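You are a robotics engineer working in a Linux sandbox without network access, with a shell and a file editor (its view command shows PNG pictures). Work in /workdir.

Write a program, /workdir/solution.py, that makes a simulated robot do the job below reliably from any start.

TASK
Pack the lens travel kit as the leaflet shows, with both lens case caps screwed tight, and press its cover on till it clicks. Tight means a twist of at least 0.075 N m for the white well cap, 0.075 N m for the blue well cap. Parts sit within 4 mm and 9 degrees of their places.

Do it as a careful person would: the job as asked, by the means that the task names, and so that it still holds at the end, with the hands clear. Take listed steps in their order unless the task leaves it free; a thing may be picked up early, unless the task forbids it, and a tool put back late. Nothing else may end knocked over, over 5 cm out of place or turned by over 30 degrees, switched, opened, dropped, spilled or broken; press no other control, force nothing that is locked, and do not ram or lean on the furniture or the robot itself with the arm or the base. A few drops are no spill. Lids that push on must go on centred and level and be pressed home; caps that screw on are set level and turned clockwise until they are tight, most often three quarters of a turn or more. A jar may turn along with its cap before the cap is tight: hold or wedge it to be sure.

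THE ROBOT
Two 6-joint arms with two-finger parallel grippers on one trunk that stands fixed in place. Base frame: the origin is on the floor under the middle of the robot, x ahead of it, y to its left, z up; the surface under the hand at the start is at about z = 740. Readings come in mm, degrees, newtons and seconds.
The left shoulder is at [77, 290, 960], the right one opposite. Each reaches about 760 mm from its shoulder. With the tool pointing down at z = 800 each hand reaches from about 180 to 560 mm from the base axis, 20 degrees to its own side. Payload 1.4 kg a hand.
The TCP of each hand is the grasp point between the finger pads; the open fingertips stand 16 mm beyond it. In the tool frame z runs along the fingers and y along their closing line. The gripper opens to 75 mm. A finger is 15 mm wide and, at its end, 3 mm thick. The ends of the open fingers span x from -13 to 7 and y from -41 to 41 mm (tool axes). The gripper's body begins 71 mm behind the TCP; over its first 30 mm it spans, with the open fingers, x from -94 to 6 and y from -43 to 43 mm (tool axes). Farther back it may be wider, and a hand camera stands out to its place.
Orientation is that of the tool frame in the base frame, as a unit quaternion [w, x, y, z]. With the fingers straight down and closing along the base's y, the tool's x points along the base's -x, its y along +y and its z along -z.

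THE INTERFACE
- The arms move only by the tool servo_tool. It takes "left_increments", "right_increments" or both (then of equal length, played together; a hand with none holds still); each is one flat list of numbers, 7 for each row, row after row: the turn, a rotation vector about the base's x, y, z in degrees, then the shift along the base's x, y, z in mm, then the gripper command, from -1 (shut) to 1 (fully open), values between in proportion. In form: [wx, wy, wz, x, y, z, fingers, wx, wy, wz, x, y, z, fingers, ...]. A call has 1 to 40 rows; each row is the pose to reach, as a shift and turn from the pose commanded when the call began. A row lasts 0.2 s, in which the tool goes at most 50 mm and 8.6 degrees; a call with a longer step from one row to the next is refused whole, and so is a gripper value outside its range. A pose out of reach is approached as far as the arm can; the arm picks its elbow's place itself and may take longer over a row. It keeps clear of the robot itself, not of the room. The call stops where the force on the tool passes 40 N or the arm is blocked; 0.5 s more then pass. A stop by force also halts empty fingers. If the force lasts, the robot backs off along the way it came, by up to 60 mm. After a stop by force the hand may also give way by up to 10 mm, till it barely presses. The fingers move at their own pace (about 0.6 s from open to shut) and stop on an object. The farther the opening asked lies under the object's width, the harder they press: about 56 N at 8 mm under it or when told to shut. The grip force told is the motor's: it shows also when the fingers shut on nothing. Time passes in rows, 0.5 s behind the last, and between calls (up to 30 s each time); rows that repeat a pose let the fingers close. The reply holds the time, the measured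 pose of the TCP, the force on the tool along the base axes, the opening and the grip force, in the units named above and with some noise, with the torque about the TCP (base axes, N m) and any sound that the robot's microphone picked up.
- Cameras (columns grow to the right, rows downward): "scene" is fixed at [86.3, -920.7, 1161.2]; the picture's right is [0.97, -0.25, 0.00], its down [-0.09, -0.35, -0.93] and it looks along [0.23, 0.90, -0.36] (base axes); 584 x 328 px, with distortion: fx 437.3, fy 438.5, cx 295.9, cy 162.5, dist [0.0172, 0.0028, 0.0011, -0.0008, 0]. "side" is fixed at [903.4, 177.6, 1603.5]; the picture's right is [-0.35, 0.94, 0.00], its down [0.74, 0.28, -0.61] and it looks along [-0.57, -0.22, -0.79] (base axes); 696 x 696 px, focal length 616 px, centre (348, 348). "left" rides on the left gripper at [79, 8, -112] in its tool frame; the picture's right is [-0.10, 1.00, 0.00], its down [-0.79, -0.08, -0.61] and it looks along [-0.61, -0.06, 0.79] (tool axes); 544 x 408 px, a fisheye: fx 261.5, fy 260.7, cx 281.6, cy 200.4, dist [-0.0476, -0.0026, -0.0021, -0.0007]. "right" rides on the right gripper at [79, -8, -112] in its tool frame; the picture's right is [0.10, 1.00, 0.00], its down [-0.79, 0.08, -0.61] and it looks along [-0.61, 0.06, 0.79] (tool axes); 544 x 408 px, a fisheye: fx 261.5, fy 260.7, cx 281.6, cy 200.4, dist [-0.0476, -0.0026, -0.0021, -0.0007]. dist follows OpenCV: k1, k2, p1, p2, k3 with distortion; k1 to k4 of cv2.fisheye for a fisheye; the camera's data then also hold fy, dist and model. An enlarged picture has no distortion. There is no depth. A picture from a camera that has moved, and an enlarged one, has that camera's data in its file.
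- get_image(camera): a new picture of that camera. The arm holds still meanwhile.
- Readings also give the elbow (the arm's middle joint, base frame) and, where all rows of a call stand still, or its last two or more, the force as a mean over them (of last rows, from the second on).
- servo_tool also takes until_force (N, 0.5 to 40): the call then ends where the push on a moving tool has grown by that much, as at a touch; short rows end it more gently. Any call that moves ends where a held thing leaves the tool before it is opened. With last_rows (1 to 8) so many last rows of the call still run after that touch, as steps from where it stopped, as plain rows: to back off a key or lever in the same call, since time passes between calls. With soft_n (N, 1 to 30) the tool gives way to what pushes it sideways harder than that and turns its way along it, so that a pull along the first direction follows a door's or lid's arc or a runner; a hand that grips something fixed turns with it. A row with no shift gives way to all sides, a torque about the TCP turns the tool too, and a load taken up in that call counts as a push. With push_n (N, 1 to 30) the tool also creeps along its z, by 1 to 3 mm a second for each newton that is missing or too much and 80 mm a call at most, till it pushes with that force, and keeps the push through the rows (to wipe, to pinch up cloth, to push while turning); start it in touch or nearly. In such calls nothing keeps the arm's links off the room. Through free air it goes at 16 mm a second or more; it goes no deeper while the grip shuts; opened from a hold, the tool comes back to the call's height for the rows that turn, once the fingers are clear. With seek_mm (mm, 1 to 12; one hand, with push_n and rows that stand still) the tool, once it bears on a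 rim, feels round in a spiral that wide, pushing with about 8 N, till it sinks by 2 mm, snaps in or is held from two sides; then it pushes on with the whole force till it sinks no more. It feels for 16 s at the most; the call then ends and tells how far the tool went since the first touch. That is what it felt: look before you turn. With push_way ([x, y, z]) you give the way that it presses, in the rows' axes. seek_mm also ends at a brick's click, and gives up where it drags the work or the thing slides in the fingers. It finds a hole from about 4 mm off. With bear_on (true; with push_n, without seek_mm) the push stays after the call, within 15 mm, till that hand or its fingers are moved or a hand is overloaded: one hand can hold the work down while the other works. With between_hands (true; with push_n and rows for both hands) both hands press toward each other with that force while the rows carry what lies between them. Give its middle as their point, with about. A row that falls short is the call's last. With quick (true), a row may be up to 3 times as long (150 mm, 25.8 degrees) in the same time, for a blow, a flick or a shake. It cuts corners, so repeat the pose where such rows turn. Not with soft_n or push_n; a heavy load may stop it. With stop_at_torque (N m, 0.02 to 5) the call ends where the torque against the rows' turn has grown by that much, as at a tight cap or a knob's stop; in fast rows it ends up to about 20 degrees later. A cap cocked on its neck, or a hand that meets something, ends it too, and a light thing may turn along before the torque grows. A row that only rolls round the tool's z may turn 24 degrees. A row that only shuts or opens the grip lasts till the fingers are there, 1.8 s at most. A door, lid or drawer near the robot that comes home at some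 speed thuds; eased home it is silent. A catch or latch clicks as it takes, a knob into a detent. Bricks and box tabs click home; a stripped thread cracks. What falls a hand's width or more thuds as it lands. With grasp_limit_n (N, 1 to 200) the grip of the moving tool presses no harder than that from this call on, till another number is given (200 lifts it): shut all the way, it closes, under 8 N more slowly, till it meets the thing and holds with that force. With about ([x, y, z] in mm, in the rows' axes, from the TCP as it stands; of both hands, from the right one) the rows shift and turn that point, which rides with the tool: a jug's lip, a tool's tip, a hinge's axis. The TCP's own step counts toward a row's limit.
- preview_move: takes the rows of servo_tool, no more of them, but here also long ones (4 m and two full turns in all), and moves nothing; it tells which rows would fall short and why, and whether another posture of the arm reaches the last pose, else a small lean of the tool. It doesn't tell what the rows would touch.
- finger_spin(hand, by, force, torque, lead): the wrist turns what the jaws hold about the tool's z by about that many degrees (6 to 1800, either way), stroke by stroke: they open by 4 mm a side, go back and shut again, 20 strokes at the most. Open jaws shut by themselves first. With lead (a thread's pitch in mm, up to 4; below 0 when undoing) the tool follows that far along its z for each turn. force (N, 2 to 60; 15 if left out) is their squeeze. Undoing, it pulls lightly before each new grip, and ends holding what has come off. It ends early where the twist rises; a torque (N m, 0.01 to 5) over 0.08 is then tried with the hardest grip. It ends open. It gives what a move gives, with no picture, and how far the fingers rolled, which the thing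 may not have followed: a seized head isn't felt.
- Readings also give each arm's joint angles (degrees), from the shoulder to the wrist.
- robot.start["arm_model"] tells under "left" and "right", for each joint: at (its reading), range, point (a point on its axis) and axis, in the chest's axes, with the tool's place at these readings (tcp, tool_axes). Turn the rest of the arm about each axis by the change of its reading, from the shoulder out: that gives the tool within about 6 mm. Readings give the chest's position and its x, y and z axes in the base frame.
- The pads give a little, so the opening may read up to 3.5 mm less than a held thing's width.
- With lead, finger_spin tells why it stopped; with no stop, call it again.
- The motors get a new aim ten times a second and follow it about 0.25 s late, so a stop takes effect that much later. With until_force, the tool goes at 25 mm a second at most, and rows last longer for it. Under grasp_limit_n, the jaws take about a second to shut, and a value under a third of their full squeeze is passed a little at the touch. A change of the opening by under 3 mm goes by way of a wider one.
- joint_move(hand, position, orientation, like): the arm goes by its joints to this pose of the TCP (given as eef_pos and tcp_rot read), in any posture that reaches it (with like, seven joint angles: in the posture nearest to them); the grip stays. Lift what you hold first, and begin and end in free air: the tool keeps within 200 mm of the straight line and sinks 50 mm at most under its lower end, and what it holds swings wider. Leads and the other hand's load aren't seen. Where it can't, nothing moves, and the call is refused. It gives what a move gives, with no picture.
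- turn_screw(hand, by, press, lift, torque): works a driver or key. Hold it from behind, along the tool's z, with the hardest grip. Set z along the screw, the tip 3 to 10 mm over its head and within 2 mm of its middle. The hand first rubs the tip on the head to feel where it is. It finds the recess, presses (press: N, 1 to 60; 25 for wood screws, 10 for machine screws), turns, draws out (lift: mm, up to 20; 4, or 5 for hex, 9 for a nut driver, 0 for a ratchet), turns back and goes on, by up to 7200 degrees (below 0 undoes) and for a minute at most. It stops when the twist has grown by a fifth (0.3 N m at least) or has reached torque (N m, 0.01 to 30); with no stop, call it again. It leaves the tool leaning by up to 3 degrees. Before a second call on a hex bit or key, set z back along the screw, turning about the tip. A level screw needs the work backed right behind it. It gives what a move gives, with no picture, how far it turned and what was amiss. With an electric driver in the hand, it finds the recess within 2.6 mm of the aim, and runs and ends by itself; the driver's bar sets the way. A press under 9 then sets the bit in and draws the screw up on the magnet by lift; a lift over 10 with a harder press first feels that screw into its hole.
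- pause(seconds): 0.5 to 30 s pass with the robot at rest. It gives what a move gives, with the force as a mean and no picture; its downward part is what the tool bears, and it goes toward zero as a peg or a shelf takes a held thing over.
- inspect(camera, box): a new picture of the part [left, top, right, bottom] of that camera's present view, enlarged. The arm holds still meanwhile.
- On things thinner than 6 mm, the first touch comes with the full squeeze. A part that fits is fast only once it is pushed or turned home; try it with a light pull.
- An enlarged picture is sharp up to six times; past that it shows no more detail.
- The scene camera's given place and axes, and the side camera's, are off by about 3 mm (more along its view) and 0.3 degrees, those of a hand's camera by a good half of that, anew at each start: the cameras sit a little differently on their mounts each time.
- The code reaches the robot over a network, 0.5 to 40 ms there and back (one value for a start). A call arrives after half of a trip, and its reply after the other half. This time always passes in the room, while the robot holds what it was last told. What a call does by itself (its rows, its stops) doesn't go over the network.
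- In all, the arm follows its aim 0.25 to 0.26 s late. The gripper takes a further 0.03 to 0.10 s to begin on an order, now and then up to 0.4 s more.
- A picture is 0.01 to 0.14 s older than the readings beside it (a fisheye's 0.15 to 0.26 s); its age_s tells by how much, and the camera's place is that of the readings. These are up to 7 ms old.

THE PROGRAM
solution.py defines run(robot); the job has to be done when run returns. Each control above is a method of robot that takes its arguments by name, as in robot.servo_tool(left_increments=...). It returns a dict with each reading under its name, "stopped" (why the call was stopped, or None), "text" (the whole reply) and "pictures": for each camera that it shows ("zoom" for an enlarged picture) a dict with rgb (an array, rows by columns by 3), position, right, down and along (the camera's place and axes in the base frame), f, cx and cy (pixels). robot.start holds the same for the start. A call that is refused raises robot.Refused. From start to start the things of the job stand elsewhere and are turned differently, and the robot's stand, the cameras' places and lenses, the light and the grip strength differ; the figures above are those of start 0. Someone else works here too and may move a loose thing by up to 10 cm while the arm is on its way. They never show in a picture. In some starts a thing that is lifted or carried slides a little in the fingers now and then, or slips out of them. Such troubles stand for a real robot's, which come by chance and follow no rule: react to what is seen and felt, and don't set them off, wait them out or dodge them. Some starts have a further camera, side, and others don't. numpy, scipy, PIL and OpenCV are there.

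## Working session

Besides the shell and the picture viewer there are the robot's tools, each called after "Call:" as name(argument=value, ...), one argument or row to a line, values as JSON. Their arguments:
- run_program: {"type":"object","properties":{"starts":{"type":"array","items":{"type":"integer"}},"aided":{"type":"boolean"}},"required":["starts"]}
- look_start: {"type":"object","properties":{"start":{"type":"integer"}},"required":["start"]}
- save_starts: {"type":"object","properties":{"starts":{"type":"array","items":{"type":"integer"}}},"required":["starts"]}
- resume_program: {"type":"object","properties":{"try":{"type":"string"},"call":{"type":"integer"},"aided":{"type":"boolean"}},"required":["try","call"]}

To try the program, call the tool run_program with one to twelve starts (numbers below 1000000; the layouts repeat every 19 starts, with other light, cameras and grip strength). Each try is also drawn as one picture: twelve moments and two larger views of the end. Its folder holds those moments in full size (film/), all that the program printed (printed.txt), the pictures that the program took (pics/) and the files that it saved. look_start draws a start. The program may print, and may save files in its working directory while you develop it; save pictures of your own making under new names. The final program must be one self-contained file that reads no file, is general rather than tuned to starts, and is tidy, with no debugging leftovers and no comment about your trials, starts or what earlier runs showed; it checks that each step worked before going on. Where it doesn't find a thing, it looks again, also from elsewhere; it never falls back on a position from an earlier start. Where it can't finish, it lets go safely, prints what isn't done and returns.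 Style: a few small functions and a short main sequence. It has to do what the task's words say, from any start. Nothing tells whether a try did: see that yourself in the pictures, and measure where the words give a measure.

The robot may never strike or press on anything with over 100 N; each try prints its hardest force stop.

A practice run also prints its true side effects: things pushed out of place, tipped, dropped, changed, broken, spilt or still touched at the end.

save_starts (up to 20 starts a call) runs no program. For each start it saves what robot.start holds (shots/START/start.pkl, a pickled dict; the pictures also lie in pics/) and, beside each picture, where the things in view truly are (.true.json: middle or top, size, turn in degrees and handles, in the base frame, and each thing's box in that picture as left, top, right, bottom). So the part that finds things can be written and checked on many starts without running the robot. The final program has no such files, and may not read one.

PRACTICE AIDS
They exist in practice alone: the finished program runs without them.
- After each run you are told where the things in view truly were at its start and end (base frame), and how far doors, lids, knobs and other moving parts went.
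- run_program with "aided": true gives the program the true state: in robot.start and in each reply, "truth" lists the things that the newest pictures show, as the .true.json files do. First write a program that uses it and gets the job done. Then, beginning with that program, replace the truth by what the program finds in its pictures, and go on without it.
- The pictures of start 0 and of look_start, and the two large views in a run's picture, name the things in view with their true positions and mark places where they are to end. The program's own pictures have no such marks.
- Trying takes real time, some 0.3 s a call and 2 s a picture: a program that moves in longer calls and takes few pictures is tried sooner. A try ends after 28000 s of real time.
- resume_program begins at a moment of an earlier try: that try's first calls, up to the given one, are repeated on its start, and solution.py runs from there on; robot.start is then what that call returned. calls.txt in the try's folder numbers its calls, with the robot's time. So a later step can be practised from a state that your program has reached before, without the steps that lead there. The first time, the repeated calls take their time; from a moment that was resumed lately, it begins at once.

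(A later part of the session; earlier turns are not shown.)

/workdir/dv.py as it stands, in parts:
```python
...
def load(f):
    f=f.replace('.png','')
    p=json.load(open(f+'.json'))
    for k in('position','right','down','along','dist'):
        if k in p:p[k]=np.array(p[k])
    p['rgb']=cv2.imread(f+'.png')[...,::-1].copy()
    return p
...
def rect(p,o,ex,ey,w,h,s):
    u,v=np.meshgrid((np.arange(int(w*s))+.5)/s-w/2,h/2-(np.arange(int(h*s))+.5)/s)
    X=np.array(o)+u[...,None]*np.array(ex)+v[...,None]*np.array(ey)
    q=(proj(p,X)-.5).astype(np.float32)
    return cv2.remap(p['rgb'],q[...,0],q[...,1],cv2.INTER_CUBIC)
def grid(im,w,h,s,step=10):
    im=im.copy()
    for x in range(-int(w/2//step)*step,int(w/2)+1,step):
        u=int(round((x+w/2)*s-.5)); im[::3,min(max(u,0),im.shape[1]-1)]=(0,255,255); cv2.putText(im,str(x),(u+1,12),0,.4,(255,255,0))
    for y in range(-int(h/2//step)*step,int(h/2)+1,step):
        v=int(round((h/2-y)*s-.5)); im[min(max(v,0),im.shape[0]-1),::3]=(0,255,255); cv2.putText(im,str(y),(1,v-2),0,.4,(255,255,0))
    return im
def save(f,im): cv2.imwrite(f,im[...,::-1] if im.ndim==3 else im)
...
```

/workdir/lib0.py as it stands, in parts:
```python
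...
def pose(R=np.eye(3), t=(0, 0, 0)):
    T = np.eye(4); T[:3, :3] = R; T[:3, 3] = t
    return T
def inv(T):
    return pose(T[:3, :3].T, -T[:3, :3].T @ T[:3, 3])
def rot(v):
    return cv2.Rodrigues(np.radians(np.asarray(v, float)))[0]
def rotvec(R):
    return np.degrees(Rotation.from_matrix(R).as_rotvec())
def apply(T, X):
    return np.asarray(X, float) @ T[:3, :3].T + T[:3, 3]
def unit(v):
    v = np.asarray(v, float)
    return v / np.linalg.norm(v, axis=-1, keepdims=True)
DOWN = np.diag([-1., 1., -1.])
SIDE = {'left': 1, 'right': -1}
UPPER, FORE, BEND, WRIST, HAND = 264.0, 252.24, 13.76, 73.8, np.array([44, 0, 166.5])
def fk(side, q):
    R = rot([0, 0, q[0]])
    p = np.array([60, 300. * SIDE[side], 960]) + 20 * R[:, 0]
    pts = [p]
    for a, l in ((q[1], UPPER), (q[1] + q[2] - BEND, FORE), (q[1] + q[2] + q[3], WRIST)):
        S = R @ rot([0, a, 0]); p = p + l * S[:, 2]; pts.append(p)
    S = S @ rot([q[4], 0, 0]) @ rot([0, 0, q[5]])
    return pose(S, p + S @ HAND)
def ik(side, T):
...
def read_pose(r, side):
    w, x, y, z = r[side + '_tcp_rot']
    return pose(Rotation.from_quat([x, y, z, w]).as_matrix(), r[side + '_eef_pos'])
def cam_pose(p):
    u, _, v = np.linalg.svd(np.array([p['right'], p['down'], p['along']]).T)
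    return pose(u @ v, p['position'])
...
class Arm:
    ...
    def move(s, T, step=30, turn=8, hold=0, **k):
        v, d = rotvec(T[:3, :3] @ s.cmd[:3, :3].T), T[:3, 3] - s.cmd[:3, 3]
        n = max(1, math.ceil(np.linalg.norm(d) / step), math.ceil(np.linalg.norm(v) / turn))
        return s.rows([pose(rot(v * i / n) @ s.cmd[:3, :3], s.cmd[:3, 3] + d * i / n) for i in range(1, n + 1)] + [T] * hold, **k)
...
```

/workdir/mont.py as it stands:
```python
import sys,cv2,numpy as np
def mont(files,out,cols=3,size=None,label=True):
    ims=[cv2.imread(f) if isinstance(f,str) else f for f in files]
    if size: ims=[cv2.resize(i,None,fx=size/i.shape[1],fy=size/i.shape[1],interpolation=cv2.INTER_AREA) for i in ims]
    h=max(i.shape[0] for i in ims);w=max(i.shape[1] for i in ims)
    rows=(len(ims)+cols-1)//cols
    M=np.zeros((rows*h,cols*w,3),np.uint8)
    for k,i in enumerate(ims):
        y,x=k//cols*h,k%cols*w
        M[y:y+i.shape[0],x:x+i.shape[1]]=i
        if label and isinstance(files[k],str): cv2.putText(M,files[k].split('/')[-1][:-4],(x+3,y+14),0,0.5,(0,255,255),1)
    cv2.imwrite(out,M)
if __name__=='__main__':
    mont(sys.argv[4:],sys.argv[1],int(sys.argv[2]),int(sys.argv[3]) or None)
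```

```bash
cd /workdir; cat > a2.py <<'E'
from dv import *
exec(open('lib0.py').read())
D=pickle.load(open('tmp/cal.pkl','rb'))
def jac(s,q):
    T=fk(s,q);J=[]
    for i in range(6):
        d=np.zeros(6);d[i]=.01;U=fk(s,q+d);J.append(np.r_[rotvec(U[:3,:3]@T[:3,:3].T),U[:3,3]-T[:3,3]]/.01)
    return np.array(J).T
def skew(v): return np.array([[0,-v[2],v[1]],[v[2],0,-v[0]],[-v[1],v[0],0]])
def cols(s,T,q,sg,which):
    J=jac(s,q);R=T[:3,:3];Z=np.zeros((3,3));out=[]
    a1,a2,a3=np.radians([q[1],q[1]+q[2]-BEND,q[1]+q[2]+q[3]])
    if 'j' in which: out.append(J)
    if 'b' in which: out.append(np.block([[np.eye(3),Z],[-skew(T[:3,3]-[60,300*SIDE[s],960])*np.pi/180,np.eye(3)]]))
    if 'B' in which: out.append(np.block([[Z],[np.eye(3)]]))
    if 't' in which: out.append(np.block([[R,Z],[Z,R]]))
    if 'g' in which:
        t3=-J[5,3]/4; t2=t3+np.sin(a2)*1.6; t1=t2+np.sin(a1)*2.4
        out.append(np.c_[J[:,1]*t1,J[:,2]*t2,J[:,3]*t3,J[:,4]*-J[5,4]/4])
    if 'l' in which:
        u=np.array([np.cos(np.radians(q[0])),np.sin(np.radians(q[0])),0])
        out.append(np.array([np.r_[0,0,0,u*np.sin(a)+np.array([0,0,1])*np.cos(a)] for a in(a1,a2,np.pi/2)]+[np.r_[0,0,0,-u[1],u[0],0]]).T)
    if 's' in which: out.append(J*(q-[0,30,85,50,0,0])/50)
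    if 'k' in which: out.append(J*sg)
    return np.hstack(out)
for which in ['jB','jBt','jbt','jbtg','jbtgl','jbtgk','jbtgs','jbtglks']:
  print(which)
  for (st,s),L in D.items():
    A=[];b=[]
    Ms=np.array([inv(read_pose(r,s))@C for T,r,C,*_ in L]); M=pose(Rot.from_matrix(Ms[:,:3,:3]).mean().as_matrix(),Ms[:,:3,3].mean(0))
    if which=='jB':print(M[:3,3],rotvec(M[:3,:3]),M[:3,:3].round(4).tolist())
    qp=None
    for T,r,C,S,n,sig,K in L:
        Rd=C@inv(M);Tt=K@inv(S)@inv(M);q=ik(s,Rd)
        sg=np.zeros(6) if qp is None else np.sign(q-qp);qp=q
        if n<450:continue
        A.append(cols(s,Rd,q,sg,which));b.append(np.r_[rotvec(Tt[:3,:3]@Rd[:3,:3].T),Tt[:3,3]-Rd[:3,3]])
    A=np.array(A);b=np.array(b);w=np.array([4,4,4,1,1,1.])
    Aw=(A*w[:,None]).reshape(-1,A.shape[2]);bw=(b*w).ravel()
    x=np.linalg.solve(Aw.T@Aw+1e-2*np.eye(Aw.shape[1]),Aw.T@bw)
    print(' ',st,s[0],(b-A@x).std(0),x if which in('jBt','jbtg','jbtgk') else '')
E
python3 a2.py
```

```text
jB
[  78.54    7.92 -111.8 ] [-28.41 -31.33  91.72] [[-0.0966, -0.7875, -0.6087], [0.9953, -0.0762, -0.0593], [0.0004, -0.6116, 0.7912]]
  0 l [0.21 0.11 0.17 1.17 1.34 0.98] 
[  79.1    -7.83 -112.28] [-30.56 -27.68  81.08] [[0.0979, -0.7873, -0.6088], [0.9952, 0.0773, 0.0601], [-0.0003, -0.6117, 0.7911]]
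  0 r [0.15 0.12 0.13 1.2  1.2  0.67] 
[  78.41    7.66 -111.68] [-28.44 -31.38  91.77] [[-0.0976, -0.7869, -0.6093], [0.9952, -0.077, -0.0599], [0.0002, -0.6123, 0.7907]]
  3 l [0.34 0.16 0.2  0.95 1.38 1.88] 
[  79.08   -7.72 -112.22] [-30.56 -27.72  81.07] [[0.098, -0.787, -0.6092], [0.9952, 0.0776, 0.0598], [0.0002, -0.6121, 0.7908]]
  3 r [0.27 0.2  0.12 0.91 1.24 1.1 ] 
[  78.65    8.19 -111.79] [-28.43 -31.43  91.78] [[-0.098, -0.7867, -0.6095], [0.9952, -0.0771, -0.0605], [0.0006, -0.6125, 0.7905]]
  6 l [0.27 0.15 0.15 0.71 0.94 0.93] 
[  79.09   -7.87 -112.26] [-30.52 -27.74  81.12] [[0.097, -0.7873, -0.6089], [0.9953, 0.0771, 0.0589], [0.0006, -0.6117, 0.7911]]
  6 r [0.2  0.15 0.12 1.39 1.78 0.6 ] 
jBt
  0 l [0.21 0.09 0.16 0.58 0.92 0.8 ] [-0.29  0.18  0.47 -2.12 -2.19 -0.56 -9.25 -2.9   4.01  0.05 -0.01 -0.26  2.04 -0.39 -1.05]
  0 r [0.14 0.11 0.13 0.51 0.95 0.53] [ 0.3  -0.06  0.35 -1.34  0.3   1.16 -2.82 -4.35 -0.86 -0.01  0.03  1.36  0.79 -0.26 -4.74]
  3 l [0.34 0.13 0.2  0.65 1.12 1.58] [ 0.9  -0.02  1.49 -2.24  0.04  0.12 -6.14 -3.79  5.23 -0.08  0.08  1.22  0.32 -1.43  1.62]
  3 r [0.23 0.16 0.11 0.56 0.77 1.05] [-0.15  0.14  0.47  0.3  -1.27 -0.53  5.94 -2.59 -1.36 -0.09 -0.26 -0.64 -1.46  0.15  0.01]
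  6 l [0.23 0.13 0.15 0.57 0.81 0.95] [-0.15 -0.18  1.3   1.04 -0.28 -0.54  9.7   0.69  2.    0.18  0.   -0.29 -0.99 -0.33 -0.12]
  6 r [0.17 0.12 0.12 0.59 0.75 0.43] [ 0.73  0.    0.21  2.09  3.74  1.6   5.8   3.18 -2.04 -0.04  0.12  0.76 -2.91  1.09  1.  ]
jbt
  0 l [0.12 0.08 0.12 0.5  0.66 0.39] 
  0 r [0.13 0.12 0.13 0.5  0.89 0.38] 
  3 l [0.13 0.09 0.13 0.54 0.72 0.34] 
  3 r [0.12 0.15 0.1  0.48 0.67 0.36] 
  6 l [0.13 0.09 0.11 0.46 0.59 0.38] 
  6 r [0.12 0.14 0.12 0.57 0.67 0.38] 
jbtg
  0 l [0.04 0.05 0.12 0.44 0.62 0.22] [-0.1  -0.02  0.66 -1.64 -1.7  -0.55 -0.03 -1.08 -0.19 -8.06 -2.84  1.    0.05  0.11 -0.43  2.27 -0.16 -0.03  0.21 -0.18  0.7   1.03]
  0 r [0.08 0.05 0.13 0.48 0.8  0.31] [ 0.2  -0.5   0.6  -1.03  0.08  1.13  0.16 -0.62  0.06 -2.09 -3.95 -2.1   0.05  0.11  1.39  0.89 -0.34 -2.93  0.2  -0.14  0.7   0.9 ]
  3 l [0.06 0.06 0.13 0.55 0.64 0.25] [ 0.48 -0.09  1.87 -1.65  0.91  0.23  0.12 -1.53  0.41 -4.42 -3.73  0.62 -0.11  0.2   0.84  0.57 -0.79  1.91  0.2  -0.29  0.74  1.01]
  3 r [0.06 0.09 0.1  0.43 0.56 0.24] [-0.01  0.26  0.51  0.51 -1.78 -0.56 -0.04 -1.06 -0.13  6.09 -3.32 -0.92 -0.04 -0.08 -0.49 -1.07 -0.09  2.87  0.18 -0.11  0.9   1.04]
  6 l [0.08 0.06 0.1  0.39 0.54 0.28] [-0.02 -0.44  1.23  1.74  0.27 -0.47  0.11 -1.02 -0.11 10.47  0.9  -2.03  0.13  0.24 -0.45 -0.41 -0.03  0.84  0.22 -0.2   0.85  1.03]
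  6 r [0.07 0.06 0.12 0.54 0.58 0.25] [ 0.46 -0.28  0.59  2.42  3.61  1.57  0.5  -0.7   0.31  6.54  3.27 -4.01  0.05  0.31  0.85 -2.36  0.94  3.06  0.21 -0.28  0.99  1.22]
jbtgl
  0 l [0.05 0.04 0.12 0.44 0.6  0.2 ] 
  0 r [0.07 0.04 0.13 0.5  0.73 0.25] 
  3 l [0.06 0.06 0.13 0.55 0.61 0.22] 
  3 r [0.05 0.08 0.1  0.43 0.51 0.19] 
  6 l [0.08 0.05 0.11 0.35 0.54 0.26] 
  6 r [0.07 0.05 0.11 0.51 0.52 0.25] 
jbtgk
  0 l [0.04 0.04 0.05 0.22 0.29 0.18] [-0.15  0.2   0.42 -1.64 -1.77 -0.57 -0.07 -1.08 -0.19 -8.34 -2.5   0.47  0.06  0.11 -0.44  2.2  -0.17 -0.84  0.18 -0.12  0.55  1.11 -0.11 -0.01 -0.01  0.   -0.01 -0.03]
  0 r [0.08 0.05 0.07 0.35 0.45 0.26] [ 0.18 -0.03  0.28 -1.23  0.08  1.12  0.14 -0.6   0.14 -2.84 -4.72 -0.85  0.07  0.11  1.47  0.82 -0.46 -3.18  0.13 -0.    0.52  0.74 -0.12 -0.02 -0.03 -0.02 -0.04 -0.02]
  3 l [0.05 0.06 0.06 0.29 0.27 0.23] [ 0.42  0.25  1.46 -1.76  0.87  0.22  0.12 -1.51  0.42 -4.97 -3.07  1.07 -0.11  0.21  0.79  0.53 -0.74  1.45  0.16 -0.12  0.5   1.08 -0.12 -0.03 -0.02 -0.01 -0.   -0.02]
  3 r [0.05 0.09 0.07 0.37 0.45 0.21] [-0.06  0.52  0.35  0.45 -1.8  -0.56 -0.05 -1.07 -0.11  5.47 -3.52 -0.48 -0.04 -0.09 -0.51 -1.15 -0.07  2.66  0.15 -0.08  0.84  0.93 -0.07 -0.02 -0.02 -0.01 -0.04 -0.02]
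  6 l [0.07 0.05 0.06 0.3  0.43 0.24] [-0.04 -0.13  0.9   1.78  0.26 -0.46  0.11 -1.01 -0.07  9.65  1.13 -2.33  0.13  0.22 -0.45 -0.5  -0.01  0.26  0.17 -0.13  0.64  0.92 -0.09 -0.02 -0.02 -0.02 -0.03 -0.01]
  6 r [0.06 0.05 0.05 0.29 0.22 0.25] [ 0.42  0.17 -0.01  2.31  3.62  1.57  0.49 -0.7   0.38  5.54  2.34 -2.47  0.05  0.31  0.88 -2.57  0.89  3.5   0.15 -0.02  0.69  1.16 -0.11 -0.02 -0.02 -0.02 -0.03 -0.02]
jbtgs
  0 l [0.04 0.04 0.11 0.43 0.6  0.2 ] 
  0 r [0.08 0.04 0.12 0.51 0.72 0.25] 
  3 l [0.06 0.06 0.11 0.55 0.61 0.22] 
  3 r [0.05 0.08 0.09 0.44 0.5  0.2 ] 
  6 l [0.08 0.05 0.09 0.35 0.54 0.26] 
  6 r [0.06 0.05 0.1  0.5  0.52 0.25] 
jbtglks
  0 l [0.04 0.04 0.05 0.2  0.28 0.17] 
  0 r [0.08 0.05 0.06 0.34 0.44 0.24] 
  3 l [0.05 0.06 0.06 0.29 0.27 0.19] 
  3 r [0.05 0.08 0.07 0.38 0.41 0.19] 
  6 l [0.07 0.05 0.06 0.29 0.42 0.23] 
  6 r [0.05 0.05 0.04 0.28 0.21 0.22] 
```

```bash
cd /workdir
cat > e2.py <<'E'
def run(robot):
    a=Arm(robot,'right'); LOG=[]
    rng=np.random.default_rng(1)
    def go(tag,T,**k):
        r=a.move(T,**k); LOG.append((tag,T,k,{k:v for k,v in r.items() if k!='truth'}))
    def pause(tag):
        r=robot.pause(seconds=.5); LOG.append((tag,a.cmd,{},{k:v for k,v in r.items() if k!='truth'}))
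    sh=lambda d: pose(t=d)@a.cmd
    for P in ([430,-80,860],[330,-200,880],[400,-20,870]):
        go('big',pose(DOWN,P)); pause('p')
        for i in range(6): go('h1',a.cmd)
        pause('p')
        for n in (4,10,20): go('h%d'%n,a.cmd,hold=n-1)
        for n in (1,3,6,12,25):
            go('dn%d'%n,sh([0,0,-10]),step=10.01/n); go('h1',a.cmd); go('h1',a.cmd)
            go('up%d'%n,sh([0,0,10]),step=10.01/n); go('h1',a.cmd); go('h1',a.cmd)
    for i in range(100):
        go('r',sh(unit(rng.normal(size=3))*rng.choice([.5,1,2,4])),hold=int(rng.choice([0,0,1,3])))
    pickle.dump(LOG,open('log.pkl','wb'))
    print('\n'*3000)
E
cat lib0.py e2.py > solution.py
```

```text
(no output)
```

Call:
run_program(
  starts=[0],
  aided=true,
)

```text
start 0: the program ran to its end; ended at 261 s after 226 calls; force stops 0; side effects: none; picture: runs/006_start0/film.png
truly, at the start (base frame, mm): travel kit base middle [443.0, -10.0, 752.0], turned 178.0 degrees; blue lens blister middle [361.0, 384.0, 769.0], turned -93.0 degrees; purple lens blister middle [359.0, 340.0, 769.0], turned -93.0 degrees; purple lens blister middle [357.0, 296.0, 769.0], turned -93.0 degrees; blue lens blister middle [353.0, 208.0, 769.0], turned -93.0 degrees; purple lens blister middle [309.0, 386.0, 769.0], turned -93.0 degrees; blue lens blister middle [307.0, 342.0, 769.0], turned -93.0 degrees; blue lens blister middle [303.0, 255.0, 769.0], turned -93.0 degrees; purple lens blister middle [301.0, 211.0, 769.0], turned -93.0 degrees; sealed solution bottle middle [553.0, -191.0, 779.0], turned 4.0 degrees; sealed saline bottle middle [286.0, -194.0, 779.0], turned -115.0 degrees; sealed cleaner bottle middle [465.0, -451.0, 775.0], turned 105.0 degrees; sealed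 drops bottle middle [536.0, -300.0, 774.0], turned -173.0 degrees; tweezers tube middle [465.0, -283.0, 779.0], turned -90.0 degrees; lens wand middle [465.0, -348.0, 774.0], turned -90.0 degrees; pocket mirror middle [465.0, -203.0, 778.0], turned -90.0 degrees
truly, at the end (base frame, mm): travel kit base middle [443.0, -10.0, 752.0], turned 178.0 degrees; blue lens blister middle [361.0, 384.0, 769.0], turned -93.0 degrees; purple lens blister middle [359.0, 340.0, 769.0], turned -93.0 degrees; purple lens blister middle [357.0, 296.0, 769.0], turned -93.0 degrees; blue lens blister middle [353.0, 208.0, 769.0], turned -93.0 degrees; purple lens blister middle [309.0, 386.0, 769.0], turned -93.0 degrees; blue lens blister middle [307.0, 342.0, 769.0], turned -93.0 degrees; blue lens blister middle [303.0, 255.0, 769.0], turned -93.0 degrees; purple lens blister middle [301.0, 211.0, 769.0], turned -93.0 degrees; sealed solution bottle middle [553.0, -191.0, 779.0], turned 4.0 degrees; sealed saline bottle middle [286.0, -194.0, 779.0], turned -115.0 degrees; sealed cleaner bottle middle [465.0, -451.0, 775.0], turned 105.0 degrees; sealed drops bottle middle [536.0, -300.0, 774.0], turned -173.0 degrees; tweezers tube middle [465.0, -283.0, 779.0], turned -90.0 degrees; lens wand middle [465.0, -348.0, 774.0], turned -90.0 degrees; pocket mirror middle [465.0, -203.0, 778.0], turned -90.0 degrees
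```

```bash
cd /workdir; cat > a3.py <<'E'
from dv import *
import sys
exec(open('lib0.py').read())
def jac(s,q):
    T=fk(s,q);J=[]
    for i in range(6):
        d=np.zeros(6);d[i]=.01;U=fk(s,q+d);J.append(np.r_[rotvec(U[:3,:3]@T[:3,:3].T),U[:3,3]-T[:3,3]]/.01)
    return np.array(J).T
L=pickle.load(open(sorted(glob.glob('runs/*/log.pkl'))[-1],'rb'))
s='right'
for tag,T,k,r in L[int(sys.argv[1]):int(sys.argv[2])]:
    R=read_pose(r,s);q=ik(s,R);J=jac(s,q)
    tau=J[:3].T@r[s+'_ft_torque']+J[3:].T@r[s+'_force']*180/np.pi/1000
    print('%-5s'%tag,r['time'],(R[:3,3]-T[:3,3]).round(1),(q-ik(s,T)).round(2),tau.round(1)[:4])
E
python3 a3.py 0 84 | tr -s ' '
```

```text
big 1.8 [ 0. -0.4 2.6] [-0.15 -0.49 0.27 -0.04 -0.25 0.08] [0.1 1.3 3.2 2.7]
p 2.8 [0. 0.6 3. ] [ 0. -0.61 0.35 -0.2 -0.14 0.12] [0.4 0. 0.7 0.7]
h1 3.5 [0.1 0.6 3. ] [-0. -0.59 0.3 -0.18 -0.14 0.11] [ 0.1 -0.1 0.7 0.8]
h1 4.3 [0.1 0.6 3. ] [-0. -0.59 0.3 -0.18 -0.14 0.11] [0.3 0.3 0.8 0.7]
h1 5.0 [0.1 0.6 3. ] [-0. -0.59 0.3 -0.18 -0.14 0.11] [0.3 0.1 0.7 0.7]
h1 5.8 [0.1 0.6 3. ] [-0. -0.59 0.3 -0.18 -0.14 0.11] [0.2 0.4 0.7 0.5]
h1 6.5 [0.1 0.6 3. ] [-0. -0.59 0.3 -0.18 -0.14 0.11] [-0.1 0.4 0.6 0.4]
h1 7.2 [0.1 0.6 3. ] [-0. -0.59 0.3 -0.18 -0.14 0.11] [0. 0.5 0.9 0.6]
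p 8.3 [0.1 0.6 2.9] [-0. -0.58 0.32 -0.2 -0.14 0.11] [0.1 0.5 0.8 0.6]
h4 9.6 [0.1 0.6 2.9] [-0. -0.58 0.32 -0.2 -0.14 0.11] [0. 0.2 0.7 0.7]
h10 12.1 [0.2 0.6 2.9] [-0.01 -0.56 0.27 -0.18 -0.14 0.11] [-0.1 0.1 0.6 0.6]
h20 16.7 [0.2 0.6 2.9] [-0.01 -0.56 0.27 -0.18 -0.14 0.11] [0.3 0.5 0.6 0.4]
dn1 17.4 [0.1 1. 4. ] [ 0.02 -0.47 -0.11 0.22 -0.2 0.14] [-0.2 -0.9 -0.7 -0.1]
h1 18.2 [0. 0.9 4.1] [ 0.02 -0.51 -0.06 0.21 -0.2 0.13] [-0.1 -0.4 -0.2 0.1]
h1 18.9 [0. 0.9 4.1] [ 0.02 -0.51 -0.06 0.21 -0.2 0.13] [ 0.3 -0.2 0.1 0.2]
up1 19.6 [-1.4 0.9 -0.9] [ 0.1 -0.01 0.27 -0.11 -0.21 0.1 ] [0. 0.7 0.7 0.2]
h1 20.4 [-0.9 0.6 -1.3] [ 0.01 0.02 0.29 -0.22 -0.31 0.01] [-0.1 0.6 0.4 0.1]
h1 21.1 [-0.7 0.6 -0.9] [-0.01 0.06 0.14 -0.11 -0.31 -0.01] [0.3 0.3 0.5 0.3]
dn3 22.3 [ 0.5 -0.2 4.1] [-0.14 -0.24 -0.52 0.65 -0.2 0.09] [0.4 1.1 2.7 2.4]
h1 23.0 [0. 0.7 4.2] [-0.04 -0.3 -0.43 0.56 -0.3 0.07] [-0.2 -0.2 0.2 0.4]
h1 23.8 [0. 0.7 4.2] [-0.04 -0.3 -0.43 0.56 -0.3 0.07] [ 0.3 -0.2 -0. 0.1]
up3 24.9 [-1.5 0.8 -2.1] [ 0.08 0.12 0.33 -0.2 -0.26 0.08] [-0.2 1.1 1. 0.3]
h1 25.6 [-0.9 0.6 -2.7] [ 0.04 0.14 0.4 -0.4 -0.21 0.04] [0.2 0.5 0.4 0.2]
h1 26.4 [-0.9 0.6 -2.6] [ 0.04 0.14 0.38 -0.38 -0.21 0.04] [0.4 0.5 0.7 0.4]
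dn6 28.1 [-0.2 0.5 3.1] [-0.02 -0.26 -0.24 0.39 -0.2 0.1 ] [-0.3 -0.2 0.2 0.4]
h1 28.9 [-0.3 0.5 3.2] [-0.01 -0.29 -0.21 0.39 -0.2 0.1 ] [0. 0.2 0.3 0.2]
h1 29.6 [-0.3 0.5 3.1] [-0.01 -0.29 -0.19 0.37 -0.2 0.1 ] [-0.1 -0.4 0.2 0.5]
up6 31.3 [-0.1 0.8 -2. ] [-0.01 0.14 0.22 -0.37 -0.26 0.11] [ 0. -0.1 0.2 0.3]
h1 32.1 [ 0. 0.8 -2. ] [-0.01 0.17 0.18 -0.35 -0.26 0.1 ] [-0.2 0.6 0.5 0.2]
h1 32.8 [ 0. 0.8 -2. ] [-0.01 0.17 0.18 -0.35 -0.26 0.1 ] [-0.1 -0. 0.3 0.4]
dn12 35.8 [-0.5 0. 2.9] [-0.09 -0.15 -0.36 0.6 -0.31 0.02] [ 0.5 -0.7 -0.4 0.1]
h1 36.5 [-0.2 0.7 3. ] [ 0.02 -0.22 -0.29 0.41 -0.2 0.02] [ 0.1 -0.2 -0.2 -0. ]
h1 37.2 [-0.2 0.7 3. ] [ 0.02 -0.22 -0.29 0.41 -0.2 0.02] [ 0.1 0. -0.1 -0.1]
up12 40.2 [ 0.1 1.8 -1.1] [ 0.09 0.13 0.02 -0.31 -0.3 -0.02] [-0.7 -0.9 -2.7 -2.4]
h1 40.9 [ 0.5 0.8 -1.8] [-0.04 0.29 -0.08 -0.21 -0.26 0.07] [-0.2 0. 0. 0. ]
h1 41.7 [ 0.5 0.8 -1.8] [-0.04 0.29 -0.08 -0.21 -0.26 0.07] [-0. -0.1 -0.2 -0.1]
dn25 47.2 [-1.8 0.4 1. ] [ 0.07 -0.25 0.27 0.13 -0.21 0.07] [-0. -0.8 -1. -0.6]
h1 48.0 [-1.7 0.1 0.8] [ 0.02 -0.14 0.13 0.26 -0.26 0.01] [-0.2 0.1 0.2 0.2]
h1 48.7 [-1.7 0.1 0.8] [ 0.02 -0.14 0.13 0.26 -0.26 0.01] [-0.2 0. -0.2 -0.2]
up25 54.2 [ 0.7 -0.3 -1.1] [-0.16 0.03 0.2 -0.34 -0.2 0.07] [-0.1 -0.7 -2.7 -2.6]
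h1 55.0 [ 0. 0.7 -1.5] [ 0.02 0.21 -0.02 -0.15 -0.15 0.02] [-0.2 0.4 0.1 -0.2]
h1 55.7 [ 0. 0.7 -1.5] [-0.02 0.15 0.1 -0.25 -0.26 -0.02] [-0.1 0.2 0.1 -0.1]
big 57.5 [-1.1 1.1 -1.1] [ 0.19 0.24 0.01 0.07 -0.11 0.19] [ 0.3 -0.5 -2.2 -1.5]
p 58.5 [-1.4 1.1 -1.3] [ 0.24 0.33 -0.03 0.17 -0.03 0.24] [ 0.2 -0.3 -0.8 -0.5]
h1 59.2 [-1.4 1.1 -1.3] [ 0.24 0.33 -0.03 0.17 -0.03 0.24] [ 0.2 -0. -0.6 -0.5]
h1 60.0 [-1.4 1.1 -1.3] [ 0.24 0.33 -0.03 0.17 -0.03 0.24] [ 0. -0.1 -0.4 -0.3]
h1 60.7 [-1.4 1. -1.3] [ 0.22 0.33 -0.03 0.17 -0.03 0.22] [ 0.3 -0.2 -0.3 -0.1]
h1 61.5 [-1.4 1. -1.3] [ 0.22 0.33 -0.03 0.17 -0.03 0.22] [ 0.1 -0.3 -1. -0.6]
h1 62.2 [-1.4 1. -1.3] [ 0.22 0.33 -0.03 0.17 -0.03 0.22] [-0.1 -0.1 -0.5 -0.4]
h1 62.9 [-1.4 1. -1.3] [ 0.22 0.33 -0.03 0.17 -0.03 0.22] [ 0.3 -0.4 -0.7 -0.3]
p 64.0 [-1.4 1. -1.3] [ 0.21 0.32 -0.02 0.17 -0.03 0.32] [ 0.1 0.2 -0.4 -0.4]
h4 65.3 [-1.4 0.9 -1.3] [ 0.19 0.31 -0.01 0.17 -0.03 0.31] [ 0.1 0.2 -0.2 -0.4]
h10 67.8 [-1.4 0.9 -1.3] [ 0.19 0.31 -0.01 0.17 -0.03 0.31] [ 0.2 -0.2 -0.4 -0.2]
h20 72.4 [-1.4 0.8 -1.2] [ 0.18 0.3 -0.02 0.19 -0.03 0.29] [-0.1 0. -0.6 -0.5]
dn1 73.1 [-0.5 1.1 2.8] [ 0.12 -0.53 -0.02 0.27 -0.15 0.23] [ 0.3 -0.9 -1.2 -0.3]
h1 73.9 [-0.8 1.3 2.9] [ 0.24 -0.55 -0.02 0.32 -0.04 0.24] [-0.2 -0.1 -0. 0.1]
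h1 74.6 [-0.8 1.3 2.8] [ 0.24 -0.54 -0.01 0.3 -0.04 0.24] [ 0.1 -0.4 -0.2 0.1]
up1 75.3 [-1.3 0.8 -3.1] [ 0.15 0.35 0.36 -0.38 -0.11 0.15] [0.2 0.3 0.5 0.2]
h1 76.1 [-1.2 0.8 -3.2] [ 0.14 0.38 0.35 -0.4 -0.11 0.14] [ 0.1 0.4 0.1 -0.2]
h1 76.8 [-1.1 0.8 -3.1] [ 0.14 0.39 0.31 -0.37 -0.11 0.14] [-0.2 0.4 0.7 0.3]
dn3 78.0 [0.9 0.8 1.5] [ 0.05 -0.04 -0.34 0.24 -0.07 0.05] [ 0.2 -0.1 0.4 0.5]
h1 78.7 [0.8 0.8 1.6] [ 0.05 -0.07 -0.33 0.25 -0.07 0.05] [ 0.2 -0.4 -0.1 0.3]
h1 79.5 [0.8 0.8 1.6] [ 0.05 -0.07 -0.33 0.25 -0.07 0.05] [ 0.1 -0.2 -0.2 0.1]
up3 80.6 [-1.9 0.2 -3.4] [ 0.06 0.32 0.49 -0.38 -0.14 0.06] [-0. 0.4 0.2 -0.2]
h1 81.3 [-1.7 0.3 -3.6] [ 0.07 0.38 0.46 -0.41 -0.14 0.07] [ 0.1 0.4 0.3 -0.1]
h1 82.1 [-1.7 0.3 -3.6] [ 0.07 0.38 0.46 -0.41 -0.14 0.07] [-0. 0.4 0.4 -0.1]
dn6 83.8 [0. 0.3 2.4] [ 0.01 -0.32 -0.19 0.36 -0.07 0.01] [-0.1 -0.1 -0.1 -0. ]
h1 84.6 [-0.1 0.4 1.9] [ 0.05 -0.39 0.01 0.13 -0.04 0.05] [ 0.3 -0.5 -0.2 0.2]
h1 85.3 [-0.1 0.3 1.9] [ 0.04 -0.39 0.01 0.13 -0.04 0.04] [ 0. -0.2 -0.2 0. ]
up6 87.0 [-0.5 0.4 -1.5] [ 0.02 0.45 -0.14 0.13 -0.14 0.02] [ 0. 0.3 0. -0.3]
h1 87.8 [-0.1 0.8 -1.4] [ 0.12 0.35 -0.07 -0.06 -0.07 0. ] [ 0.2 -0.1 -0.4 -0.3]
h1 88.5 [-0.1 0.7 -1.4] [ 0.1 0.34 -0.07 -0.06 -0.07 -0.01] [-0.2 0.2 -0.3 -0.4]
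dn12 91.5 [1.1 0.2 1.2] [-0.06 -0.01 -0.3 0.17 -0.07 -0.06] [ 0.1 -0.5 -0.2 0.2]
h1 92.2 [1. 0.3 1.3] [-0.04 -0.03 -0.3 0.19 -0.07 -0.04] [ 0.1 -0.3 -0.4 -0.1]
h1 92.9 [1. 0.2 1.2] [-0.06 -0.03 -0.28 0.16 -0.07 -0.06] [-0.1 -0.3 -0.3 -0. ]
up12 95.9 [-0.3 0.2 -2.3] [-0. 0.44 0.05 -0.16 -0.1 -0. ] [ 0.1 0.2 0. -0.2]
h1 96.6 [-0.2 0.2 -2.3] [-0.01 0.46 0.02 -0.15 -0.1 -0.01] [-0. 0.3 0. -0.2]
h1 97.4 [-0.2 0.2 -2.3] [-0.01 0.46 0.02 -0.15 -0.1 -0.01] [ 0.2 0.3 0.2 -0.1]
dn25 102.9 [0.4 0.1 2.5] [-0.06 -0.16 -0.4 0.53 -0.11 -0.06] [ 0.1 -0. 0. 0.1]
h1 103.7 [0.4 0.1 2.4] [-0.06 -0.16 -0.39 0.51 -0.11 -0.06] [ 0.2 -0.2 -0.1 0.1]
h1 104.4 [0.4 0.1 2.4] [-0.06 -0.16 -0.39 0.51 -0.11 -0.06] [ 0.1 -0.2 -0. 0.2]
up25 109.9 [-0.9 0. -2.1] [ 0.05 0.33 0.15 -0.11 0. 0.05] [0. 0.7 0.7 0. ]
h1 110.7 [-0.4 0.1 -2. ] [-0.01 0.39 0.04 -0.1 -0.1 -0.02] [-0.2 0.3 0.1 -0.1]
h1 111.4 [-0.3 0.1 -1.9] [-0.02 0.4 -0. -0.07 -0.1 -0.02] [-0.1 0.3 -0. -0.3]
```

```bash
cd /workdir; cat >> dv.py <<'E'
def plot(series,f,w=1500,h=220):
    out=[]
    cols=[(255,0,0),(0,130,0),(0,0,255),(0,0,0),(200,0,200),(0,160,160)]
    for S in series:
        im=np.full((h,w,3),255,np.uint8); lo=min(np.min(s) for s in S);hi=max(np.max(s) for s in S)+1e-9
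        for v in np.linspace(lo,hi,5):
            y=int(h-12-(v-lo)/(hi-lo)*(h-24)); im[y]=220; cv2.putText(im,'%.2f'%v,(0,y),0,.4,(0,0,0))
        for s,c in zip(S,cols):
            P=np.c_[50+np.arange(len(s))*(w-60)/max(len(s)-1,1),h-12-(np.array(s)-lo)/(hi-lo)*(h-24)].astype(np.int32)
            cv2.polylines(im,[P],False,c,1,cv2.LINE_AA)
            for p in P: cv2.circle(im,tuple(int(x) for x in p),2,c,-1)
        out.append(im)
    save(f,np.vstack(out))
E
python3 -c "
from dv import *
exec(open('lib0.py').read())
L=pickle.load(open('runs/006_start0/log.pkl','rb'))[-100:]
s='right'
q=np.array([ik(s,read_pose(l[3],s)) for l in L]);c=np.array([ik(s,l[1]) for l in L])
r=np.array([l[3][s+'_joint angles'] for l in L])[:,[0,1,3,4,5,6]];r[:,4]-=90
plot([[c[:,i],q[:,i],r[:,i]] for i in range(6)],'tmp/a.png')
print(np.std([read_pose(l[3],s)[:3,3]-l[1][:3,3] for l in L],0))
"
```

```text
[1.04 1.1  2.64]
```

View /workdir/tmp/a.png

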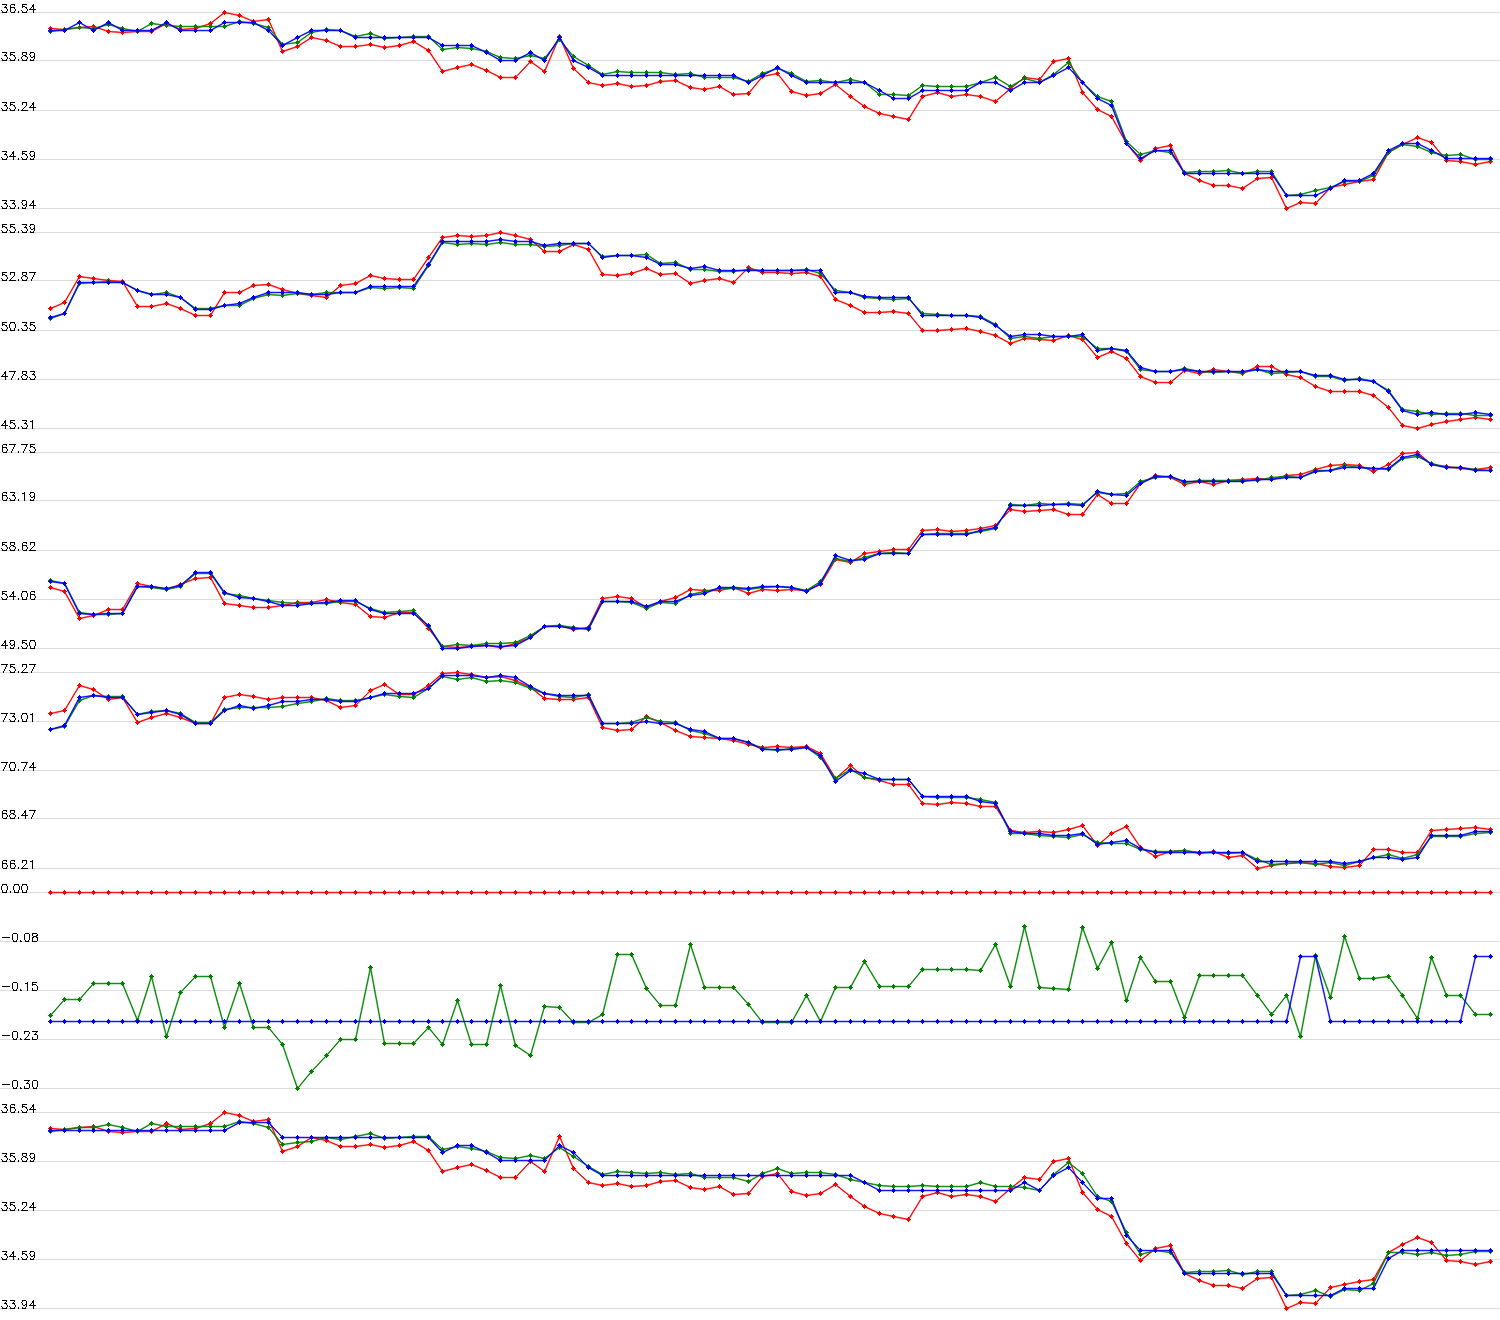

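```bash
cd /workdir
cat > e3.py <<'E'
def run(robot):
    a=Arm(robot,'right'); LOG={}
    def fz(cam,X,r):
        p=robot.start['pictures'][cam]; c=apply(inv(cam_pose(p)),X); u=c[:2]/c[2]*p['f']+[p['cx'],p['cy']]; h=r/c[2]*p['f']
        return robot.inspect(camera=cam,box=[int(x) for x in(*(u-h),*(u+h))])['pictures']['zoom']
    a.move(pose(DOWN,[330,-330,1000]))
    for n,X in dict(cleaner=[465,-451,775],drops=[536,-300,774],tube=[465,-283,779],wand=[465,-348,774],mirror=[465,-203,778],kit=[350,-70,755],cover=[500,285,800],rack=[330,230,765]).items():
        LOG[n]=(X,fz('scene',X,45 if n!='cover' else 90))
    p=robot.start['pictures']['side']
    for n,u in dict(wipes=(233,283),white=(213,328),blue=(136,343),case=(356,345)).items():
        d=cam_pose(p)[:3,:3]@[(u[0]-348)/p['f'],(u[1]-348)/p['f'],1]; z=765 if n=='wipes' else 748; X=p['position']+d*(z-p['position'][2])/d[2]
        LOG[n]=(X,fz('scene',X,45)); LOG[n+'2']=(X,fz('side',X,60))
    LOG['cover2']=([500,285,800],fz('side',[500,285,800],150))
    for yaw in (65,-25):
        P=np.array([350,-350,1020.]); v=unit(P+[0,0,100]-robot.start['pictures']['scene']['position'])
        a.move(pose(rot([0,0,yaw])@DOWN,P)); a.grip=-.2; a.move(a.cmd,hold=3)
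        LOG['hand%d'%yaw]=(a.read,fz('scene',P+[0,0,50],80)); LOG['Hand%d'%yaw]=(a.read,fz('scene',P+[0,0,60],130))
    a.move(pose(DOWN,[350,-350,900]))
    for yaw in (65,-25):
        a.move(pose(rot([0,0,yaw])@DOWN,[350,-350,860]))
        LOG['Arm%d'%yaw]=(a.read,fz('scene',[350,-350,1000],170))
    pickle.dump(LOG,open('log.pkl','wb'))
    print('\n'*3000)
E
cat lib0.py e3.py > solution.py
```

```text
(no output)
```

Call:
run_program(
  starts=[0],
  aided=true,
)

```text
start 0: the program crashed; ended at 7 s after 22 calls; force stops 0; side effects: none; picture: runs/007_start0/film.png
truly, at the start (base frame, mm): travel kit base middle [443.0, -10.0, 752.0], turned 178.0 degrees; blue lens blister middle [361.0, 384.0, 769.0], turned -93.0 degrees; purple lens blister middle [359.0, 340.0, 769.0], turned -93.0 degrees; purple lens blister middle [357.0, 296.0, 769.0], turned -93.0 degrees; blue lens blister middle [353.0, 208.0, 769.0], turned -93.0 degrees; purple lens blister middle [309.0, 386.0, 769.0], turned -93.0 degrees; blue lens blister middle [307.0, 342.0, 769.0], turned -93.0 degrees; blue lens blister middle [303.0, 255.0, 769.0], turned -93.0 degrees; purple lens blister middle [301.0, 211.0, 769.0], turned -93.0 degrees; sealed solution bottle middle [553.0, -191.0, 779.0], turned 4.0 degrees; sealed saline bottle middle [286.0, -194.0, 779.0], turned -115.0 degrees; sealed cleaner bottle middle [465.0, -451.0, 775.0], turned 105.0 degrees; sealed drops bottle middle [536.0, -300.0, 774.0], turned -173.0 degrees; tweezers tube middle [465.0, -283.0, 779.0], turned -90.0 degrees; lens wand middle [465.0, -348.0, 774.0], turned -90.0 degrees; pocket mirror middle [465.0, -203.0, 778.0], turned -90.0 degrees
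truly, at the end (base frame, mm): travel kit base middle [443.0, -10.0, 752.0], turned 178.0 degrees; blue lens blister middle [361.0, 384.0, 769.0], turned -93.0 degrees; purple lens blister middle [359.0, 340.0, 769.0], turned -93.0 degrees; purple lens blister middle [357.0, 296.0, 769.0], turned -93.0 degrees; blue lens blister middle [353.0, 208.0, 769.0], turned -93.0 degrees; purple lens blister middle [309.0, 386.0, 769.0], turned -93.0 degrees; blue lens blister middle [307.0, 342.0, 769.0], turned -93.0 degrees; blue lens blister middle [303.0, 255.0, 769.0], turned -93.0 degrees; purple lens blister middle [301.0, 211.0, 769.0], turned -93.0 degrees; sealed solution bottle middle [553.0, -191.0, 779.0], turned 4.0 degrees; sealed saline bottle middle [286.0, -194.0, 779.0], turned -115.0 degrees; sealed cleaner bottle middle [465.0, -451.0, 775.0], turned 105.0 degrees; sealed drops bottle middle [536.0, -300.0, 774.0], turned -173.0 degrees; tweezers tube middle [465.0, -283.0, 779.0], turned -90.0 degrees; lens wand middle [465.0, -348.0, 774.0], turned -90.0 degrees; pocket mirror middle [465.0, -203.0, 778.0], turned -90.0 degrees
Traceback (most recent call last):
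  File "solution.py", line 94, in run
    LOG['hand%d'%yaw]=(a.read,fz('scene',P+[0,0,50],80)); LOG['Hand%d'%yaw]=(a.read,fz('scene',P+[0,0,60],130))
                                                                                    ~~^^^^^^^^^^^^^^^^^^^^^^^^
  File "solution.py", line 82, in fz
    return robot.inspect(camera=cam,box=[int(x) for x in(*(u-h),*(u+h))])['pictures']['zoom']
           ~~~~~~~~~~~~~^^^^^^^^^^^^^^^^^^^^^^^^^^^^^^^^^^^^^^^^^^^^^^^^^
Refused: -37 is not a number from 0 to 328
```

```bash
cd /workdir; cat > a4.py <<'E'
from dv import *
from mont import mont
L=pickle.load(open('runs/007_start0/log.pkl','rb'))
ims=[]
for n in 'cleaner drops tube wand white blue'.split():
    X,p=L[n];v=np.array(X)-p['position'];v[2]=0;v/=np.linalg.norm(v)
    ims.append(grid(rect(p,[X[0],X[1],780 if n not in('white','blue') else 750],[v[1],-v[0],0],[0,0,1],46,100,7),46,100,7)[...,::-1])
    print(n,X,np.degrees(np.arctan2(p['position'][2]-X[2],np.linalg.norm((X-p['position'])[:2]))))
mont(ims,'tmp/a.png',6)
ims=[L[n][1]['rgb'][...,::-1] for n in 'mirror kit cover rack wipes case'.split()]+[L[n][1]['rgb'][185:512,56:640,::-1] for n in 'wipes2 case2'.split()]+[cv2.resize(L['cover2'][1]['rgb'][...,::-1],(327,327))]
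mont(ims,'tmp/b.png',3)
ims=[]
for n,ax in (('hand65',1),('hand-25',0)):
    T,p=L[n]; ims.append(grid(rect(p,T[:3,3]-50*T[:3,2],T[:3,ax],-T[:3,2],220,150,4),220,150,4)[...,::-1])
for n,ax in (('Arm65',1),('Arm-25',0)):
    T,p=L[n]; ims.append(grid(rect(p,T[:3,3]-140*T[:3,2],T[:3,ax],-T[:3,2],440,300,2),440,300,2,20)[...,::-1])
mont(ims,'tmp/c.png',2)
E
python3 a4.py
```

```text
Traceback (most recent call last):
  File "/workdir/a4.py", line 3, in <module>
    L=pickle.load(open('runs/007_start0/log.pkl','rb'))
                  ~~~~^^^^^^^^^^^^^^^^^^^^^^^^^^^^^^^^
FileNotFoundError: [Errno 2] No such file or directory: 'runs/007_start0/log.pkl'
```

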